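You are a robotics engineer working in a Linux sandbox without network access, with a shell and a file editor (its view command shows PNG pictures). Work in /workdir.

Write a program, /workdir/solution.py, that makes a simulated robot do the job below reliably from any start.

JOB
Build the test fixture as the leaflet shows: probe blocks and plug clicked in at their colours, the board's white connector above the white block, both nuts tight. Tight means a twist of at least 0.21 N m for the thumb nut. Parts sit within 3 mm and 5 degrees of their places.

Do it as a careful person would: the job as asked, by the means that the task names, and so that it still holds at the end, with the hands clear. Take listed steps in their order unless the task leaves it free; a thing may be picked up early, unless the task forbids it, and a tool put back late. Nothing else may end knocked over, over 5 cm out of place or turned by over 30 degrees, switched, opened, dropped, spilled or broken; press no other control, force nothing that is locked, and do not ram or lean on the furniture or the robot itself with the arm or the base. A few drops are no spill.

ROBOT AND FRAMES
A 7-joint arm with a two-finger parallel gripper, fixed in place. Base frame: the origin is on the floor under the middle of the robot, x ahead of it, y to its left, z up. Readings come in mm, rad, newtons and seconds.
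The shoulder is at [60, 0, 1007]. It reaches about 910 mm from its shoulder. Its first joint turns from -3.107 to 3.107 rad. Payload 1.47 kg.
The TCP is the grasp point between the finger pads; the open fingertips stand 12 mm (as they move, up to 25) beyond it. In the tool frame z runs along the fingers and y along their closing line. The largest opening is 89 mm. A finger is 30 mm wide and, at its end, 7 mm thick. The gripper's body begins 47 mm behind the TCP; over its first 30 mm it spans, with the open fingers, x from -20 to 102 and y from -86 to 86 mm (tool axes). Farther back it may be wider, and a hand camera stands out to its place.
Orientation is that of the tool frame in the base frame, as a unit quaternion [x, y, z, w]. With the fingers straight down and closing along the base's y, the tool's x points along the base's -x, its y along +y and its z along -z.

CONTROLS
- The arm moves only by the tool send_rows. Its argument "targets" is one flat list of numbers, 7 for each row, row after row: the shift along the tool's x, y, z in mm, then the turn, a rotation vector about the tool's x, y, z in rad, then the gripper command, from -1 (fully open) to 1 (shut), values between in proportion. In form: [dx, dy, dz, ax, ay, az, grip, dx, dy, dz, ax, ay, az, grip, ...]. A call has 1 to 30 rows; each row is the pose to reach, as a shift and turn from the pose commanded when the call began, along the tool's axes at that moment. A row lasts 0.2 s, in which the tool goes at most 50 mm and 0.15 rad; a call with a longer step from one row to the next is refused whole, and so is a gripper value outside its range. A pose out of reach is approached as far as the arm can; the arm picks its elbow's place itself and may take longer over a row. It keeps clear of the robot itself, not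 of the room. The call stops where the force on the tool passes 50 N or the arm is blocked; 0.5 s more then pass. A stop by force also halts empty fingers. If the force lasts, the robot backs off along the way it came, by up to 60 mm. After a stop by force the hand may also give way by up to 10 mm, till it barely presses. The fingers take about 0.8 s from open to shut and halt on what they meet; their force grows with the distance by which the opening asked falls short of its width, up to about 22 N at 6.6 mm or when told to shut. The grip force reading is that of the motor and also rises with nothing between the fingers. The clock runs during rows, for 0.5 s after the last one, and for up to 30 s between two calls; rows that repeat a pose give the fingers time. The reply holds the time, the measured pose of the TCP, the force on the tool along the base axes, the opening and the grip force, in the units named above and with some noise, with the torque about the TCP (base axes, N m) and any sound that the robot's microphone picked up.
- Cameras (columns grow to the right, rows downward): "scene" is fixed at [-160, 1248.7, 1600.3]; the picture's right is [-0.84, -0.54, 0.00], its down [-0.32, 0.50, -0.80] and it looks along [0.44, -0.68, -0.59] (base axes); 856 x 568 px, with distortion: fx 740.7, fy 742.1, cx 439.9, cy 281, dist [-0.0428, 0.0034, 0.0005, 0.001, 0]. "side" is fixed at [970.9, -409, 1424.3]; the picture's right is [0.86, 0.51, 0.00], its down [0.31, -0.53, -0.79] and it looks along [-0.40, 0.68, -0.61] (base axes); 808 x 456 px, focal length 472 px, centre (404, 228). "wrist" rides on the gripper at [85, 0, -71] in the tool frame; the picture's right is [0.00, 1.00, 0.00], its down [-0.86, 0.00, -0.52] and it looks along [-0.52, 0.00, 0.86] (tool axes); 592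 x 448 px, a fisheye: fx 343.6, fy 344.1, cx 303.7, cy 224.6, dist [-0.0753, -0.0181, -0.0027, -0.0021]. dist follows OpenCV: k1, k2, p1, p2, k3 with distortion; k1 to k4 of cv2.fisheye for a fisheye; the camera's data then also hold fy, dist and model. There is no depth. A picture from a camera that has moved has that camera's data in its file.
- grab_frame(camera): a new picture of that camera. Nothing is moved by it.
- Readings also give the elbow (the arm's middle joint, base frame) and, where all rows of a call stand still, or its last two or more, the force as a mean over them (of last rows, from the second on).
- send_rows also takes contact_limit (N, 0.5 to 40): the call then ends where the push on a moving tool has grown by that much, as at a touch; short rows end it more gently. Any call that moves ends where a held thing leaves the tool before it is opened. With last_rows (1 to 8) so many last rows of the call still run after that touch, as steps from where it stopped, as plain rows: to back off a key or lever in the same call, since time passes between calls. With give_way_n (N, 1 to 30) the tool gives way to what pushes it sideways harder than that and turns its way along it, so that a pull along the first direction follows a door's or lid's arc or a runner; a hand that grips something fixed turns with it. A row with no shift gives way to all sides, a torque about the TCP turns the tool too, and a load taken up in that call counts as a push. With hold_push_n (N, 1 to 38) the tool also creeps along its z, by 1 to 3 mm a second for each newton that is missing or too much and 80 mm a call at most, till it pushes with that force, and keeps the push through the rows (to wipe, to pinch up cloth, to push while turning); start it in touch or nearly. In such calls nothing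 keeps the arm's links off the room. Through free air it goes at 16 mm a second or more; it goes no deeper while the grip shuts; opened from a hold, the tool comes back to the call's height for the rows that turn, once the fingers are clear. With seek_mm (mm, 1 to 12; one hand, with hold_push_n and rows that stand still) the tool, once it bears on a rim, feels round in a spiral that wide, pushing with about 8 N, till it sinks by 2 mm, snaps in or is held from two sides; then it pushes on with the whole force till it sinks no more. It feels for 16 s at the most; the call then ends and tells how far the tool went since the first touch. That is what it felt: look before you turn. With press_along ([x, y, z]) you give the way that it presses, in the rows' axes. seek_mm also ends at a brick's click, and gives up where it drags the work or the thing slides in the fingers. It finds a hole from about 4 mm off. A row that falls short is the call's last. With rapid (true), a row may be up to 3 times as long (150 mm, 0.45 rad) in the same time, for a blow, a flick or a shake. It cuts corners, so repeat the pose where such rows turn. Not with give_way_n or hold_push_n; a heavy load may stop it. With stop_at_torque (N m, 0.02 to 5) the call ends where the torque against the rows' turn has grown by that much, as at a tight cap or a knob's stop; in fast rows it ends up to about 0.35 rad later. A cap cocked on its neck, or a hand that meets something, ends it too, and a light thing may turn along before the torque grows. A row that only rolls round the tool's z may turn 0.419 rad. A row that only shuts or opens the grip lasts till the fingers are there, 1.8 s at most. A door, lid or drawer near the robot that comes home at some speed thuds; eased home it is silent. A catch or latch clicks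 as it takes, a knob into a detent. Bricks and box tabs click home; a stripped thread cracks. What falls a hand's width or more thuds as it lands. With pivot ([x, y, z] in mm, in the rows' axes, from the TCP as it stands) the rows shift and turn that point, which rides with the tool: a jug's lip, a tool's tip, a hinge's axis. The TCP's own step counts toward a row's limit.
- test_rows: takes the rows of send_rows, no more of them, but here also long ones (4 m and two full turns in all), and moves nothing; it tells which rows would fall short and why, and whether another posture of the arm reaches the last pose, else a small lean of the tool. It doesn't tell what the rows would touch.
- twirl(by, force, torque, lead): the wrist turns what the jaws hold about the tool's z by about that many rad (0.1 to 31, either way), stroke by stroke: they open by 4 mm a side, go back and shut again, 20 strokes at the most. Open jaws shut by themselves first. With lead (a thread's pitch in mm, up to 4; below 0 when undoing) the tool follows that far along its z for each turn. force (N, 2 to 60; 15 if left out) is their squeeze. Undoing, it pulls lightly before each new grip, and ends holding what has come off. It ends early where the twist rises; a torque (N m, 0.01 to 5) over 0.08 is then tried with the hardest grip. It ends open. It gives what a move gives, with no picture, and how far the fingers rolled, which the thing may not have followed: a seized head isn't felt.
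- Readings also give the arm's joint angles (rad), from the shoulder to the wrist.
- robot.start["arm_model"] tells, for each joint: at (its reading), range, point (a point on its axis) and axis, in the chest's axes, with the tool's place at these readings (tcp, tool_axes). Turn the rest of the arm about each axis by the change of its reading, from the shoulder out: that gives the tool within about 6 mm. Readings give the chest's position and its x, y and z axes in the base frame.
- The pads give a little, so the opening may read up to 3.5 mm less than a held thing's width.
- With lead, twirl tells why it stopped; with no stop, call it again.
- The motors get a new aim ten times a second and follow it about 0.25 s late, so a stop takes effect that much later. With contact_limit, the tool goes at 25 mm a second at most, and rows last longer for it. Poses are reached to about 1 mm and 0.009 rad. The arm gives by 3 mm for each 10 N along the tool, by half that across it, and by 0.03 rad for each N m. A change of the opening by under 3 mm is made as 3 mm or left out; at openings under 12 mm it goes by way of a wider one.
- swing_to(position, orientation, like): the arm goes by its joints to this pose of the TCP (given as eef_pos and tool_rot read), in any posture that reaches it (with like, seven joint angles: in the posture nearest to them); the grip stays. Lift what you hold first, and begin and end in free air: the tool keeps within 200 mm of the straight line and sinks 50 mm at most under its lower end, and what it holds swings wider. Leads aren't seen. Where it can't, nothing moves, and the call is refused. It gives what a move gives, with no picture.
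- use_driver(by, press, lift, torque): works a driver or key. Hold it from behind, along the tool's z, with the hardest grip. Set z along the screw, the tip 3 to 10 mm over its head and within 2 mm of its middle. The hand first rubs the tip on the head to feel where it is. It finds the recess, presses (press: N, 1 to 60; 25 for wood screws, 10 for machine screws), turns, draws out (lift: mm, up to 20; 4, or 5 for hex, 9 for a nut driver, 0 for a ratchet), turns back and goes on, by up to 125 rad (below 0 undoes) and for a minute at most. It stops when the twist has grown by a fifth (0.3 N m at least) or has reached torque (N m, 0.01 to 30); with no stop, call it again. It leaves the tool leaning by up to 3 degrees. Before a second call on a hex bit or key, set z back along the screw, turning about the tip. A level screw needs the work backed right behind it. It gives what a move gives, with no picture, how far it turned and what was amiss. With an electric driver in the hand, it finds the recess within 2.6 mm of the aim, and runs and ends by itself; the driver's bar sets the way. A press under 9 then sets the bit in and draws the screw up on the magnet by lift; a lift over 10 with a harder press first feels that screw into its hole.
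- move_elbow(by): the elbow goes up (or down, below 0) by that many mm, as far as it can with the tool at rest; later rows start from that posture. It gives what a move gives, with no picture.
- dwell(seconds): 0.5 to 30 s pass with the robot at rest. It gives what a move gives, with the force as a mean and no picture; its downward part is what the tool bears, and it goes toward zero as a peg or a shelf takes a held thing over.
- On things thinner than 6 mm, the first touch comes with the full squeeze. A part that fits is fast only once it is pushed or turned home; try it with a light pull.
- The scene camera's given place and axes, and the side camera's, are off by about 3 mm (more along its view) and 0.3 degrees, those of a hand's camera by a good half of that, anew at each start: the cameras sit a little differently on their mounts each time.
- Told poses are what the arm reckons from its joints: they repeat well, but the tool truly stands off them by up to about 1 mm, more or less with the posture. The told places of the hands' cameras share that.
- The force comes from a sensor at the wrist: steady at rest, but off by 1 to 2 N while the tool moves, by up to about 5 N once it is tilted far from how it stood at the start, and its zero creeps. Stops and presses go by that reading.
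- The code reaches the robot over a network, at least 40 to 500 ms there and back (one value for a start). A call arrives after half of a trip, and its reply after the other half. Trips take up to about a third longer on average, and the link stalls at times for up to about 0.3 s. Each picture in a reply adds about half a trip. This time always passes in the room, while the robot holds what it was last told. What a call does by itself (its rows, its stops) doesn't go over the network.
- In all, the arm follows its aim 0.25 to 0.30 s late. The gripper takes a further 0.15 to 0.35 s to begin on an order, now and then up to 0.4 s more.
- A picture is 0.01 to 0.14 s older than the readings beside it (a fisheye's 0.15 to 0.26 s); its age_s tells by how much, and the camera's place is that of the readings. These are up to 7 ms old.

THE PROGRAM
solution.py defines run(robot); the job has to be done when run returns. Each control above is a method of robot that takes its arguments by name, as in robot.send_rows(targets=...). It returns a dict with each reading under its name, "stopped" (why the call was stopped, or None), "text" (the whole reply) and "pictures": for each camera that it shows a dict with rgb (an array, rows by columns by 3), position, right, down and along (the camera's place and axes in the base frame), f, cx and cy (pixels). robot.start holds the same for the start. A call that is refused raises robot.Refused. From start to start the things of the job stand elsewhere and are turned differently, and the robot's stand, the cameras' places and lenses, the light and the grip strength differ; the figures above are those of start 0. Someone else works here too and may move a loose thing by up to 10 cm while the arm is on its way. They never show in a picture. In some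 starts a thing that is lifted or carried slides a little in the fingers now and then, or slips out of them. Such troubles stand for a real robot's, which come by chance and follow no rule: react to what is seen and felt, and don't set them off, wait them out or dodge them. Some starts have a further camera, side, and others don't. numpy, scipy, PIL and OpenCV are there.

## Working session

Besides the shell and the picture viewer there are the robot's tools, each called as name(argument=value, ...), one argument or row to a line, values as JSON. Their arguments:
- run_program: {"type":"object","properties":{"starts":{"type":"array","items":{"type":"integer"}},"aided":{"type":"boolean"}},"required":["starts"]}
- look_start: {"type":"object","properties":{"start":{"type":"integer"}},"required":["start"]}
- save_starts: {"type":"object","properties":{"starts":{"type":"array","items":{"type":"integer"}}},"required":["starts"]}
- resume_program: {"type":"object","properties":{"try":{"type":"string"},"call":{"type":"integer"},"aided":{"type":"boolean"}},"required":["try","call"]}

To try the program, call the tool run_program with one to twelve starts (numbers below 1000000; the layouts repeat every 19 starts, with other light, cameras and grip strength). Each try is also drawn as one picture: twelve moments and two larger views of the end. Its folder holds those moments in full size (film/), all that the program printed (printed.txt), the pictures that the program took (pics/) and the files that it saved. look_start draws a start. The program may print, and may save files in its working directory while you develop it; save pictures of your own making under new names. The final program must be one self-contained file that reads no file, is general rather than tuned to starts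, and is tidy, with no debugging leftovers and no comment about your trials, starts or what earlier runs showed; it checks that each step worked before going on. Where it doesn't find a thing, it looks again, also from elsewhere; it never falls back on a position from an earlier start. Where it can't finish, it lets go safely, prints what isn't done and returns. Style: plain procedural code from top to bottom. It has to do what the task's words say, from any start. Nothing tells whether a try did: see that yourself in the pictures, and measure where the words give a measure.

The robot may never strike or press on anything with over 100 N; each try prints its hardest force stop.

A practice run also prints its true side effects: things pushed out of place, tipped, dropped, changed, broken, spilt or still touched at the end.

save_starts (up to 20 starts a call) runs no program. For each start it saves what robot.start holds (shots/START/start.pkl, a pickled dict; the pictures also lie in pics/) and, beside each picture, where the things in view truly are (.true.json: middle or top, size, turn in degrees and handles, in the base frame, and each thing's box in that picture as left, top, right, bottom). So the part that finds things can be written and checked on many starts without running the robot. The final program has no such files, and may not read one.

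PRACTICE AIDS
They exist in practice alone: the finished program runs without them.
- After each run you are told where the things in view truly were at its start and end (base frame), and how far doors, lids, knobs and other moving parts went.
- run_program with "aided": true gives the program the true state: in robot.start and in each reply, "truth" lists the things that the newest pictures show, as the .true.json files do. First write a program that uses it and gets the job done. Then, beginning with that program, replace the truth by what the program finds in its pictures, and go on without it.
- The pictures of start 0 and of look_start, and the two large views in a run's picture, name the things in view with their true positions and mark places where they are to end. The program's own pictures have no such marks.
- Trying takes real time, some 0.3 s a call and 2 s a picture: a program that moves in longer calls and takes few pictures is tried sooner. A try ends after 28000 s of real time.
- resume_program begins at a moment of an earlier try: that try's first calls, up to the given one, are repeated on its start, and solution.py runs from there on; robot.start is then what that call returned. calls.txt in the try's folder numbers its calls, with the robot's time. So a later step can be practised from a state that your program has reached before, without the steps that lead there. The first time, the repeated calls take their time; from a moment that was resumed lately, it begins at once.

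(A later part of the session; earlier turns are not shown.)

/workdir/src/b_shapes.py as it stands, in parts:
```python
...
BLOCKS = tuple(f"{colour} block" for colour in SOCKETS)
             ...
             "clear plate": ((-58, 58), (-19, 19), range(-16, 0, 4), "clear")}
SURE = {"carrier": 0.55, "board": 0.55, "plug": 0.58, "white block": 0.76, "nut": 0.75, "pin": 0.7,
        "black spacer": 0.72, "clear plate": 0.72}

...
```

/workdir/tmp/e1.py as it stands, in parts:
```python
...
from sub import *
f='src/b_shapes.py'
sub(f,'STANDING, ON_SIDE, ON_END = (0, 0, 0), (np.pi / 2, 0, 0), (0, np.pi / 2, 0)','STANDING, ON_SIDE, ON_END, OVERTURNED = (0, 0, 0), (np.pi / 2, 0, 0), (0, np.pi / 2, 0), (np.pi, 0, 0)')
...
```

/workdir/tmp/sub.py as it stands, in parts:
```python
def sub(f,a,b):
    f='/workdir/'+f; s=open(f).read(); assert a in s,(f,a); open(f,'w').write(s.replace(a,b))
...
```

```bash
cd /workdir && cat src/f_room.py
```

```text
# ---------------------------------------------------------------- obstacles, as maps of heights

def flat_map(height):
    return np.full((2 * MAP_CELLS + 1, 2 * MAP_CELLS + 1), height, np.float32)


def cells_of(points):
    return (points[..., :2] - S.shoulder[:2]) / CELL + MAP_CELLS


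def stamp(heights, solids, at):
    """Raises the map to the tops of these solids."""
    for solid in solids:
        if not solid.hole:
            points = carry(at, solid.points)
            mask = np.zeros(heights.shape, np.uint8)
            cv2.fillConvexPoly(mask, cv2.convexHull(np.int32(16 * cells_of(points))), 1, shift=4)
            inside = cv2.dilate(mask, np.ones((3, 3), np.uint8)) > 0
            heights[inside] = np.maximum(heights[inside], points[:, 2].max())


def heights_over(heights, points):
    """By how much each point is over what the map holds."""
    column, row = np.clip(np.round(cells_of(points)).astype(int), 0, 2 * MAP_CELLS).T
    return points[:, 2] - heights[row, column]


def clearance(heights, points):
    return heights_over(heights, points).min()


@lru_cache(None)
def hand_points(inner, outer):
    """Points all over the gripper, with its fingers at both of two openings, in the tool's frame."""
    points = []
    for solid in fingers(inner) + fingers(outer) + PALM + HAND_BODY:
        low, high = solid.points.min(0), solid.points.max(0)
        spacing = 4 if high[2] > -20 else 8
        grid = np.stack(np.meshgrid(*[np.linspace(a, b, int((b - a) / spacing) + 2) for a, b in zip(low, high)]), -1)
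        points.append(grid[((grid == low) | (grid == high)).any(-1)])
    return np.vstack(points)


def find_leaflet(views):
    """The pose of the middle of the leaflet's lower edge, or None."""
    grid = flat_grid(S.shoulder, MAP_CELLS * CELL, CELL)
    white, mat = (from_above(views, paint, grid, TABLE) for paint in ("white", "mat"))
    spots = np.array([around(angle, out, TABLE) for angle in np.arange(-2, 2, 0.012) for out in range(400, 950, 6)])
    along = np.linspace(-200, 200, 11)
    probes = ((white, along + 7j), (white, along + 40j), (mat, along - 7j),
              (mat, np.array([-220 + 5j, 220 + 5j])), (white, np.array([-202 + 8j, 202 + 8j])))
    best, found = 3.2, None
    for turn in np.arange(-0.7, 0.7, 0.025):
        yaws = bearing(spots.T) + turn - np.pi / 2
        answer = 0
        for plan, offsets in probes:
            shifts = np.exp(1j * yaws)[:, None] * offsets
            answer = answer + sample(plan, cells_of(spots[:, None, :2] + np.dstack([shifts.real, shifts.imag]))).mean(1)
        if answer.max() > best:
            best, found = answer.max(), pose(spots[answer.argmax()], yaws[answer.argmax()] * UP)
    return found


def map_room():
    """S.solid holds what is known to stand on the bench, S.wide what travel has to pass over."""
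    S.solid, S.wide = flat_map(TABLE), flat_map(TABLE + CLUTTER)
    if S.leaflet is not None:
        slabs = [box((440, 210 - 7.5 * k), 0, 13 * (k + 1), at=(0, 102 + 3.75 * k)) for k in range(20)]
        for heights in (S.solid, S.wide):
            stamp(heights, slabs, S.leaflet)
    stamp(S.solid, [rod(190, 0, 400)], pose((*S.shoulder[:2], TABLE)))
    if S.base is not None:
        stamp(S.wide, [box((280, 100), 0, POST_TOP + 3), box((290, 164), 0, 45)], S.base)
        stamp(S.solid, [*SHAPES["base"].solids, box((130, 39), 0, 11), box((43, 19), 0, 11, at=PLUG_AT)], S.base)
        for name, place in S.placed:
            stamp(S.solid, SHAPES[name].solids + EXTRAS.get(name, ()), S.base @ place)


def map_clutter(views, name, part):
    """How high things may stand round a part: as high as no view shows the mat behind them."""
    middle = np.round(cells_of(part[:3, 3])).astype(int).clip(100, 2 * MAP_CELLS - 100)
    grid = flat_grid(S.shoulder[:2] + (middle - MAP_CELLS) * CELL, 100 * CELL, CELL)
    levels = np.arange(3, CLUTTER, 6.0)
    free = np.zeros((len(levels), *grid.shape[:2]), bool)
    for view in views:
        own = covered(view, SHAPES[name].solids + EXTRAS.get(name, ()), part, 3)
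        empty = np.maximum(cv2.blur(paint_of(view, "mat"), (3, 3)), own)
        _, labels, sizes, _ = cv2.connectedComponentsWithStats(np.uint8(paint_of(view, "white") > 0.5))
        long = np.hypot(sizes[:, 2], sizes[:, 3]) > 100
        holder = cv2.dilate(np.float32(long[labels] & (labels > 0)), np.ones((5, 5)))
        for k, level in enumerate(levels):
            pixels = project(view, np.dstack([grid, np.full(grid.shape[:2], TABLE + level)]))
            free[k] |= sample(np.maximum(empty, holder * (level > HOLDER_HEIGHT)) * view.open, pixels) > 0.4
    heights = flat_map(TABLE + CLUTTER)
    if S.base is not None:
        heights[on_base(flat_grid(S.shoulder, MAP_CELLS * CELL, CELL))] = TABLE
    window = heights[middle[1] - 100:middle[1] + 101, middle[0] - 100:middle[0] + 101]
    window[:] = np.minimum(window, TABLE + np.where(free, 0, levels[:, None, None] + 3).max(0))
    return heights


def on_base(places, margin=0):
    local = (places[..., :2] - S.base[:2, 3]) @ S.base[:2, :2]
    return (np.abs(local) < np.array([125, 62]) + margin).all(-1)


# ---------------------------------------------------------------- travel

def arc(begin, end):
    """Poses in polar form from begin to end, a row apart."""
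    change = np.abs(end - begin)
    far = np.hypot(change[0] * max(begin[1], end[1]), change[1])
    turned = abs(end[0] - begin[0] + end[5] - begin[5]) + norm(change[3:5])
    turned += change[0] * max(norm(begin[3:5]), norm(end[3:5]))
    count = int(max(1, np.ceil(far / 42), np.ceil(turned / 0.135)))
    return [begin + (end - begin) * k / count for k in range(1, count + 1)]


def way_to(goal):
    """Poses that lead round the robot and over all obstacles to a place above goal."""
    begin, end = polar(S.aim), polar(goal)
    if abs(begin[5]) > 2.4 and begin[5] * S.joints[6] > 0:
        begin[5] -= 2 * np.pi * np.sign(begin[5])
    body = hand_points(int(S.width), int(max(S.width, FULL_OPENING * (1 - S.grip) / 2)))
    if S.held:
        body = np.vstack([body, carry(S.held.pose, SHAPES[S.held.name].points)])
    for inner, pull in ((np.inf, 0), (560, 0), (440, 0), (560, 12), (560, 25), (440, 40)):
        first, last = (p - (0, pull * (p[1] > inner), 0, 0, 0, 0) for p in (begin, end))
        corners = [first, *[np.r_[p[0], inner, p[2:]] for p in (first, last) if p[1] > inner], last]
        path = np.array([first] + [p for a, b in zip(corners, corners[1:]) for p in arc(a, b)])
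        path[1:-1, 2] = min(begin[2], end[2])
        need = path[:, 2] + [max(0, HEADROOM - clearance(S.wide, carry(from_polar(*p), body))) for p in path]
        apart = np.abs(np.subtract.outer(*[np.arange(len(path))] * 2))
        path[:, 2] = (need - 24 * np.maximum(apart - 1, 0)).max(1)
        aims = [from_polar(*p) for p in path]
        if all(map(at_ease, aims[:2] + aims[::-2])):
            break
    if posture(aims[-1]) is None:
        raise Trouble("no free way was found")
    return aims


def fly_over(goal):
    """Goes to a place above goal, clear of everything. Returns why the arm stopped, or None."""
    aims = way_to(goal)
    stopped = follow(line_to(aims[0], 35)) if aims[0][2, 3] > S.aim[2, 3] + 1 else None
    return stopped or follow(line_to(aims[1], 49) + aims[2:] + aims[-1:])


def unwind():
    """Swings the arm back into its usual posture, high over the bench."""
    heading = np.clip(bearing(S.aim[:3, 3]), -EASY_BEARING, EASY_BEARING)
    goal = hand_down(around(heading, 540, TABLE + 300), heading)
    fly_over(goal)
    if S.tool[2, 3] > TABLE + 180:
        swing(raised(goal, max(0, S.tool[2, 3] - goal[2, 3])))


def travel(goal):
    """Goes to a pose in free air and comes to rest there."""
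    for last in (False, False, True):
        raise_elbow()
        if last or abs(S.joints[2]) > 1.5:
            unwind()
        stopped = fly_over(goal)
        if not stopped:
            return ease(goal) if norm(gap(S.aim, goal)[0]) > 0.1 else None
        if "force" in stopped:
            break
    raise Trouble(f"the arm stopped on its way: {stopped}")


def in_reach(goal):
    """Whether the open hand can be at goal, clear of everything."""
    return clearance(S.wide, carry(goal, hand_points(89, 89))) > 10 and at_ease(goal)


# ---------------------------------------------------------------- looking

def snap():
    """A picture of the wrist camera, once the arm is at rest."""
    send([S.aim] * 2)
    return view_of(S.robot.grab_frame(camera="wrist")["pictures"]["wrist"])


def camera_over(place, yaw, lean):
    """The tool pose that puts the camera at place."""
    tool = hand_down(0, yaw, lean)
    return nudged(tool, place - carry(tool, MOUNT[:3, 3]))


def views_from(poses, count):
    """Pictures from the first count of these poses that can be reached."""
    views = []
    set_opening(FULL_OPENING, wait=False)
    for goal in poses:
        if len(views) < count and in_reach(goal):
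            try:
                travel(goal)
                views.append(snap())
            except Trouble:
                pass
    return views


def look_at(place):
    """Two close views of a place, from different sides."""
    poses, heading, out = [], bearing(place), distance_out(place)
    for side, back in ((55, 0), (-55, 0), (110, 30), (-110, 30), (0, 90), (110, 120), (-110, 120), (0, 180)):
        stand = np.clip(out, 375, 770) - back
        lens = around(heading + side / stand, stand, TABLE + LOOK_HEIGHT)
        lean = np.clip(-0.35 - np.arctan2(out - stand, LOOK_HEIGHT), -0.7, 0)
        poses.append(camera_over(lens, heading, lean))
    return views_from(poses, 2)


def survey(shift):
    """Looks down on all of the mat that is within reach. shift (rad) moves the viewpoints."""
    S.survey = []
    scene = view_of(S.robot.grab_frame(camera="scene")["pictures"]["scene"])
    mat = np.float32(teal(tints(scene.image)))
    spread = np.array([[x, y, 0] for x in range(-90, 91, 30) for y in range(-90, 91, 30)])
    poses = []
    for out, lean, angles in ((420, -0.45, range(-105, 106, 30)), (650, -0.55, range(100, -101, -20))):
        for angle in np.radians(angles) + shift:
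            if sample(mat, project(scene, around(angle, out - 30, TABLE) + spread)[None]).mean() > 0.1:
                poses.append(camera_over(around(angle, out, TABLE + SURVEY_HEIGHT), angle, lean))
    S.survey = views_from(poses, len(poses))


def measure_base(guess, far_views=()):
    """Fits the base's pose to views all round it. If the fit is good, keeps it and gives the views.

    With views from farther off, the wrist camera's seat on the hand is fitted too."""
    known, S.base, middle = S.base, guess, guess[:3, 3]
    map_room()
    poses = [hand_down(middle + height * UP, bearing(middle) + spin, lean) for spin, lean, height in
             ((-2.4, -0.1, 160), (-1.2, -0.3, 190), (0, -0.5, 170), (1.2, 0, 155), (2.4, -0.2, 190),
              (1.8, 0, 230), (0.6, 0, 230), (-0.6, 0, 230), (-1.8, 0, 230))]
    views, score = views_from(poses, 5), 0
    if len(views) > 2:
        base, score = fit(SHAPES["base"], guess, [*views, *far_views], (10, 10, 0.03, 2e-4, 2e-4, 0.1),
                          (12, 8, 5, 3, 3, 2, 2, 2), fixture()[1:], mount=bool(far_views))
    S.base = base if score > 0.55 else known
    map_room()
    return views if score > 0.55 else []


def find_base():
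    """Looks for the base all over the bench and measures it. Gives close views of it, if it was found."""
    for shift in (0, 0.17, -0.08):
        survey(shift)
        if S.leaflet is None:
            S.leaflet = find_leaflet(S.survey)
        for at, score in find("base", S.survey, guesses("base", S.survey, S.shoulder, 950, TABLE, [STANDING]))[:1]:
            level = pose((*at[:2, 3], TABLE + BASE_HEIGHT), yaw_of(at) * UP)
            views = measure_base(level, best_views(S.survey, at[:3, 3], 3)) if score > 0.3 else []
            if views:
                return views
    return []


def fixture():
    """The base and the parts built in so far, each as a shape and its pose."""
    return [(SHAPES[name], S.base @ place) for name, place in [("base", np.eye(4)), *S.placed]]


def apart(name, at):
    """Whether a part at this pose would be something else than what is known to be there."""
    twins = [S.base @ place for other, place in S.placed if other == name]
    return (np.percentile(heights_over(S.solid, carry(at, SHAPES[name].points)), 75) > 3
            and all(norm(gap(at, twin)[0]) > 15 for twin in twins))


def loose_parts(name, views, middle, half, fallen, aslant=False):
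    """Parts of this name round middle, with scores.

    Fallen ones may lie on any side. Those aslant may lean on something or lie on the fixture."""
    rests = [STANDING, *(TUMBLES if fallen else LIES).get(name, ()), *PLATE_LEANS * (aslant and name in PLATES)]
    guessed = [(merit, at) for merit, at in guesses(name, views, middle, half, TABLE, rests) if not on_base(at[:3, 3])]
    for floor in TABLE + np.arange(15, 140, 20) if aslant and on_base(middle, half) else ():
        for merit, at in guesses(name, views, middle, half, floor, rests):
            borne = name in PLATES or abs(clearance(S.solid, carry(at, SHAPES[name].points))) < 20
            if borne and on_base(at[:3, 3], 20):
                guessed.append((merit, at))
    return [(at, score) for at, score in find(name, views, guessed, aslant, fixture() if aslant else ())
            if apart(name, at)]


def look_for(name, lead, fallen):
    """Looks closely at a place where a part may be. Gives what matches there, each as pose, score and views."""
    matches = []
    for _ in range(2):
        views = look_at(lead)
        if len(views) < 2:
            break
        found = loose_parts(name, views, lead, 190, fallen)
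        if fallen:
            found += [(at, score - 0.06) for at, score in loose_parts(name, views, lead, 190, True, True)]
        found.sort(key=lambda hit: -hit[1])
        matches += [(at, score, views) for at, score in found if norm((at[:3, 3] - lead)[:2]) <= 45]
        aside = [at[:3, 3] for at, score in found if norm((at[:3, 3] - lead)[:2]) > 45 and score > 0.5]
        if not aside or any(score > SURE[name] for _, score, _ in matches):
            break
        lead = aside[0]
    return matches


def locate(name, fallen):
    """The pose of a loose part of this name, and the close views that show it.

    A doubtful match counts only when a new look over the whole bench has shown no better one."""
    best = (None, 0, None)
    for shift, doubt in ((None, 0), (0.17, 0.06), (-0.08, 0.12)):
        if shift is not None:
            survey(shift)
            fallen = True
        if shift is not None or name not in S.leads:
            found = loose_parts(name, S.survey, S.shoulder, 950, False)[:4]
            if fallen:
                found += [(S.base, 0.5), *loose_parts(name, S.survey, S.shoulder, 950, True)[:3]]
            found.sort(key=lambda hit: -hit[1])
            S.leads[name] = [at[:3, 3] for k, (at, score) in enumerate(found) if score > 0.45
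                             and all(norm(gap(at, other)[0]) > 20 for other, _ in found[:k])]
        while S.leads[name] and best[1] <= SURE[name]:
            best = max([best, *look_for(name, S.leads[name].pop(0), fallen)], key=lambda match: match[1])
        at, score, views = best
        if score > SURE[name] - doubt:
            return refit(name, right_way_up(name, at, views) if fallen else at, views), views
    raise Stuck(f"no {name} was found")


def free_spot():
    """The place of the mat, within easy reach, that has most room round it."""
    survey(0)
    grid = flat_grid(S.shoulder, MAP_CELLS * CELL, CELL)
    bare = (from_above(S.survey, "mat", grid, TABLE) > 0.4) & (S.wide <= TABLE + CLUTTER)
    room = cv2.distanceTransform(cv2.medianBlur(np.uint8(bare), 3), cv2.DIST_L2, 5) * CELL
    merit = (np.minimum(room, 170) - np.maximum(np.abs(norm(grid - S.shoulder[:2]) - 560) - 60, 0)
             - 400 * np.maximum(np.abs(bearing(grid.transpose(2, 0, 1))) - EASY_BEARING, 0))
    return np.r_[grid[np.unravel_index(merit.argmax(), merit.shape)], TABLE]


def base_has_moved(view):
    """Whether a picture shows the base at another place than where it was measured."""
    others = fixture()[1:] + [(SHAPES[S.held.name], S.tool @ S.held.pose)]
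    _, unmoved = fit(SHAPES["base"], S.base, [view], (0.5, 0.5, 0.03, 2e-4, 2e-4, 0.003), (3, 2), others)
    if unmoved > 0.6:
        return False
    found = find("base", [view], guesses("base", [view], S.base[:3, 3], 150, TABLE, [STANDING]))
    return any(score > max(unmoved + 0.2, 0.45) and norm(gap(at, S.base)[0][:2]) > 4 for at, score in found)
```

```bash
cd /workdir && python - <<'E'
exec(open('tmp/sub.py').read())
sub('src/b_shapes.py','''SURE = {"carrier": 0.55, "board": 0.55, "plug": 0.58, "white block": 0.76, "nut": 0.75, "pin": 0.7,
        "black spacer": 0.72, "clear plate": 0.72}''','''# The score above which a match is taken for the part.
SURE = {**dict.fromkeys((*BLOCKS, "brass spacer"), 0.6), "white block": 0.76, "carrier": 0.55, "board": 0.55,
        "plug": 0.58, "nut": 0.75, "pin": 0.7, "black spacer": 0.72, "clear plate": 0.72}''')
E
grep -n "SURE" src/b_shapes.py; cat tmp/sub.py; python tmp/mk.py && python tmp/lint.py; cat src/h_build.py
```

```text
105:SURE = {**dict.fromkeys((*BLOCKS, "brass spacer"), 0.6), "white block": 0.76, "carrier": 0.55, "board": 0.55,
def sub(f,a,b):
    f='/workdir/'+f; s=open(f).read(); assert a in s,(f,a); open(f,'w').write(s.replace(a,b))
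def between(f,a,b,new):
    f='/workdir/'+f; s=open(f).read(); i=s.index(a); j=s.index(b,i) if b else len(s); open(f,'w').write(s[:i]+new+s[j:])
1651 lines
unused []
long []


# ---------------------------------------------------------------- taking a part

def holding(part):
    """The tool's pose that puts the held part at this pose."""
    return part @ inverse(S.held.pose)


def take(name, part, views, plan):
    """Has a last look at a part from just above, grips it and lifts it."""
    hover = raised(plan.take, CLUTTER)
    travel(hover)
    settle(hover)
    view = snap()
    if fit(looks(name, part), part, [view], (2, 2, 1, 0.02, 0.02, 0.03), (5, 3, 2), fixture())[1] < 0.25:
        raise Trouble(f"the {name} is no longer where it was")
    tool = refit(name, part, views + [view]) @ inverse(part) @ plan.take
    set_opening(plan.opening)
    if feel(tool, 7, step=5) > 2.5:
        raise Trouble(f"the fingers met something on the way to the {name}")
    set_opening(0)
    if abs(S.width - plan.width + 0.5) > 3.5:
        set_opening(plan.opening)
        raise Trouble(f"the {name} was not gripped as planned")
    held = plan.held.copy()
    held[[0, 2], 3] = (inverse(S.tool) @ tool @ plan.held)[[0, 2], 3]
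    S.held = SimpleNamespace(name=name, width=S.width, pose=held, taken_at=S.tool)
    S.leads[name].pop(0)
    move(raised(S.aim, 30), step=10)


def look_in_hand():
    """Corrects the held part's pose where it has slid in the fingers. Gives the picture."""
    view, shape = snap(), SHAPES[S.held.name]
    tool, others = tool_of(view), fixture()
    part, closing = tool @ S.held.pose, tool[:3, 1]
    axes = pose(turn=np.arctan2(-closing[0], closing[1]) * UP)
    _, unmoved = fit(shape, part, [view], (0.7, 0.2, 0.7, 0.005, 0.01, 0.005), (5, 3, 2, 2), others, axes)
    starts, spread = [(2, 0), (5, 0), (10, 0)], (0.5, 0.2, 5, 0.005, 0.01, 0.005)
    if S.held.name in PLATES:  # of a small part, one picture only tells how far it has sunk
        starts, spread = starts + [(3, 0.2), (3, -0.2)], (5, 0.2, 5, 0.01, 0.15, 0.005)
    fits = [fit(shape, nudged(part, -drop * UP, pitch * closing), [view], spread, (20, 14, 8, 5, 3, 2, 2), others, axes)
            for drop, pitch in starts]
    slid, score = max(fits, key=lambda found: found[1])
    if score > max(unmoved + 0.15, 0.45) and (S.held.name in PLATES or slid[2, 3] < part[2, 3] - 1.5):
        S.held.pose = inverse(tool) @ slid
    return view


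def let_go():
    """Opens the fingers a little, lifts them clear and opens them wide."""
    S.held = None
    set_opening(min(S.width + RELEASE, FULL_OPENING))
    move(raised(S.aim, 20), step=10)
    move(raised(S.aim, max(20, 8 - clearance(S.wide, carry(S.aim, hand_points(0, 89))))))
    set_opening(FULL_OPENING)


def lay_flat():
    """Lowers the held end of a plate that stands on its other end. The plate swivels between the fingertips."""
    part, pad = S.tool @ S.held.pose, pose((0, 0, fingertip(S.width) - 8))
    slab, grip = SHAPES[S.held.name].solids[0], S.aim @ pad
    span = grip[:3, 3] - carry(part, (-np.sign(part[2, 0]) * slab.ring.max(), 0, slab.low))
    hinge = np.cross(UP, span) / norm(span[:2])
    fall = np.arcsin(span[2] / norm(span)) - np.arcsin(45 / norm(span))
    tilt = np.arccos(-grip[2, 2])
    aims = [nudged(grip, carry(pose(turn=hinge * fall * share), span) - span, -hinge * tilt * min(1.5 * share, 1))
            @ inverse(pad) for share in np.linspace(0, 1, 21)[1:]]
    follow(aims, contact_limit=12)


def set_down(tool):
    """Sets the held part down at a free place of the bench, where it rests with the tool at about this pose."""
    name, part = S.held.name, tool @ S.held.pose
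    sag = max(0, TABLE - carry(part, SHAPES[name].points)[:, 2].min())
    travel(raised(tool, 30 + sag))
    feel(raised(tool, -4), 4)
    if name in PLATES and abs(part[2, 0]) > np.sin(STEEP) - 0.05:
        lay_flat()
    S.leads[name].insert(0, part[:3, 3])
    let_go()


def draw_out(name, part, clutter):
    """Puts the shut fingertips lightly on a part that is hemmed in, and draws it toward more room."""
    body = carry(part, SHAPES[name].solids[0].points)
    top = np.r_[body[:, :2].mean(0), body[:, 2].max()]
    heights = np.maximum(S.solid, clutter)
    room = np.minimum(cv2.distanceTransform(np.uint8(heights < body[:, 2].min() + 12), cv2.DIST_L2, 5) * CELL, 60)
    ways = [45 * np.array([np.cos(angle), np.sin(angle), 0]) for angle in np.arange(16) * np.pi / 8]
    ways.sort(key=lambda way: max(abs(distance_out(top + way) - 540) - 80, 0) / 2
              - sample(room, cells_of(top + np.outer((0.3, 0.6, 1), way))[None]).mean())
    spins = (0, 0.6, -0.6, 1.2, -1.2, 1.8, -1.8, 2.4, -2.4)
    for way, lean, spin in product(ways[:5], (0, -0.25, -0.5, -0.75), spins):
        tool = hand_down(top, bearing(top) + spin, lean) @ pose((15 * (lean < 0), 0, -fingertip(0)))
        path = [nudged(tool, share * way) for share in np.linspace(0, 1, 10)]
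        if all(clearance(S.solid, carry(raised(at, -4), hand_points(0, 0))) > 0 for at in path) and all(
                arm_cost(at, 70) < np.inf for at in path[::9]):
            set_opening(0)
            travel(raised(tool, CLUTTER))
            feel(raised(tool, -12), 3, step=4)
            down = [float(v) for v in -UP @ S.aim[:3, :3]]
            send(line_to(nudged(S.aim, way), 3), hold_push_n=5, press_along=down)
            S.leads[name].insert(0, top + way)
            return move(raised(S.aim, CLUTTER), step=10)


# ---------------------------------------------------------------- fitting a part in

def above(goal):
    """How far the held part is above goal."""
    return (S.tool @ S.held.pose)[2, 3] - goal[2, 3]


def click_in(goal):
    """Pushes a block or the plug into its socket. Tells whether it clicked home."""
    S.heard = ""
    feel(holding(raised(goal, -6)), 4, step=2)
    if above(goal) > 2.5 and "snap" not in S.heard:
        press(25, seek_mm=4)
    for force in (25, 32):
        if above(goal) < 5 and "snap" not in S.heard:
            press(force, rows=8)
            press(1, rows=6)
    return "snap" in S.heard and above(goal) < 5


def slide_on(name, goal, entry):
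    """Lowers a part past the rim that is entry above goal, feeling for the hole where it catches.

    Tells whether it got down to goal."""
    near = min(entry / 2, 5)
    feel(holding(raised(goal, max(entry - 8, -2))), 3, step=2)
    for _ in range(3):
        if above(goal) < entry - 5:
            for _ in range(2):
                if above(goal) > 1.5:
                    feel(raised(S.aim, -2 - above(goal)), 6, step=4)
        height = above(goal)
        if height < (2 if name in PLATES else near):
            return True
        press(8, seek_mm=4)
        if above(goal) > height - 1.5:
            break
    return above(goal) < near


def insert(name, goal):
    """Brings the held part to goal."""
    foot = SHAPES[name].points[:, 2].min()
    over = raised(goal, S.base[2, 3] + POST_TOP + HEADROOM + 4 - goal[2, 3] - foot)
    for _ in range(2):
        travel(holding(over))
        if base_has_moved(look_in_hand()):
            raise Trouble("the base has been moved")
        if norm(gap(S.aim, holding(over))[0]) > 1:
            move(holding(over))
        ease(holding(raised(goal, ENTRY[name] + 7)))
        settle(holding(raised(goal, ENTRY[name] + 7)), 0.3)
        home = click_in(goal) if name in CLICKS else slide_on(name, goal, ENTRY[name])
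        if home and norm(gap(S.tool, holding(goal))[0][:2]) < 6:
            return
        move(raised(S.aim, ENTRY[name] + 12 - above(goal)), step=8)
    raise Trouble(f"the {name} did not go in")


def round_nut(nut):
    """The tool's pose with the fingers round a nut, as nearly upright as the arm can have it."""
    for lean in np.arange(0, 0.3, 0.02):
        tool = hand_down(carry(nut, (0, 0, 3)), bearing(nut[:3, 3]), -lean) @ pose((0, 0, 6 - fingertip(30)))
        if posture(raised(tool, 50)) is not None:
            return tool
    raise Stuck("a post is out of reach")


def tighten(goal):
    """Screws down a nut that stands on its post's thread till it is tight."""
    tool = round_nut(raised(goal, THREAD))
    set_opening(46, wait=False)
    travel(raised(tool, 30))
    settle(raised(tool, 30), 0.3)
    feel(tool, 6, step=5)
    rolled, tight = 0, False
    while not tight and rolled < 90:
        reply = S.robot.twirl(by=31, force=15, torque=NUT_TORQUE, lead=NUT_PITCH)
        tight, rolled = "torque asked" in (note(reply) or ""), rolled + max(reply["fingers rolled"], 10)
        S.aim = S.tool
        set_opening(S.width, wait=False)
    let_go()
    if not (tight and seen_in_place("nut", goal)):
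        raise Trouble("a nut did not run down to a tight seat")


def shown_at(name, goal, views):
    """Whether the views show a part at goal."""
    if not views:
        return False
    at, score = fit(SHAPES[name], goal, views, (1, 1, 2, 0.02, 0.02, 0.02), (8, 5, 3, 2, 2), fixture())
    shift, tilt = norm(gap(goal, at)[0]), norm(at[2, :2])
    return score > (0.2 if name == "pin" else 0.4) and shift < 2.5 and tilt < (0.02 if name in PLATES else 0.07)


def seen_in_place(name, goal):
    """Whether a part that has just been let go of is at goal. Where one picture leaves doubt, it takes more."""
    view = snap()
    return shown_at(name, goal, [view]) or shown_at(name, goal, [view, *look_at(goal[:3, 3])])


# ---------------------------------------------------------------- the job

def fetch(name, goal, avoid):
    """Finds a part and takes it so that it can go to goal. Gives goal, turned as suits the grasp."""
    stages = 2
    while True:
        part, views = locate(name, fallen=bool(avoid))
        clutter = map_clutter(views + best_views(S.survey, part[:3, 3], 3), name, part)
        plan, stage = plan_move(name, part, clutter, goal, avoid, stages)
        if not plan and stages == 2:
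            draw_out(name, part, clutter)
        avoid.append(plan.take if plan else S.aim)
        if not plan:
            raise Trouble(f"the {name} could not be gripped where it lay")
        S.leads[name].insert(0, part[:3, 3])
        take(name, part, views, plan)
        if not stage:
            return plan.goal
        set_down(holding(plan.goal))
        stages = stage - 1


def attempt(tries, step, *args):
    """Runs a step, and runs it again where it fails."""
    for _ in range(tries - 1):
        try:
            return step(*args)
        except Trouble as trouble:
            print(f"{trouble}; trying again")
    return step(*args)


def mend():
    """After a failed try: measures the base anew, and puts back a pin that has come out."""
    views = measure_base(S.base) or find_base()
    for step in S.placed[-2:] if views and S.placed[-1:] and S.placed[-1][0] == "pin" else ():
        name, place = step
        if name == "pin" and not shown_at(name, S.base @ place, views):
            S.placed = [other for other in S.placed if other is not step]
            map_room()
            build_in(name, place)


def bring(name, place, avoid):
    """Takes a part to this place in the fixture and lets go of it. avoid gathers the tool poses tried on it."""
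    if S.held:
        set_down(S.held.taken_at)
        mend()
    elif avoid and name not in CLICKS and shown_at(name, S.base @ place, look_at((S.base @ place)[:3, 3])):
        return
    goal = fetch(name, S.base @ place, avoid)
    insert(name, goal)
    attempt(2, let_go)
    if name not in CLICKS and not seen_in_place(name, goal):
        S.leads[name].insert(0, goal[:3, 3])
        raise Trouble(f"the {name} is not in its place")


def build_in(name, place):
    """One step of the leaflet."""
    attempt(12, bring, name, raised(place, THREAD) if name == "nut" else place, [])
    if name == "nut":
        attempt(3, tighten, S.base @ place)
    S.placed.append((name, place))
    map_room()


def withdraw():
    """Puts down what the hand still holds and takes the open hand clear of everything."""
    try:
        if S.held:
            attempt(2, set_down, S.held.taken_at)
        heading = bearing(S.aim[:3, 3])
        attempt(2, travel, hand_down(around(heading, 420, TABLE + LOOK_HEIGHT), heading))
        set_opening(FULL_OPENING)
    except (Trouble, S.robot.Refused) as trouble:
        print(f"The hand could not be withdrawn: {trouble}.")


def run(robot):
    wake(robot)
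    S.mount_error, S.mat_tint = np.eye(4), np.array([4.6, -MAT_REDNESS, -0.05])
    S.base, S.leaflet, S.placed, S.leads = None, None, [], {}
    map_room()
    try:
        raise_elbow()
        if not find_base():
            raise Stuck("the fixture's base was not found")
        for name, place in STEPS:
            build_in(name, pose(place))
        print("The fixture is built and both nuts are tight.")
    except (Trouble, Stuck, robot.Refused) as trouble:
        print(f"Stopped: {trouble}. Not done:", ", ".join(name for name, _ in STEPS[len(S.placed):]))
    withdraw()
```

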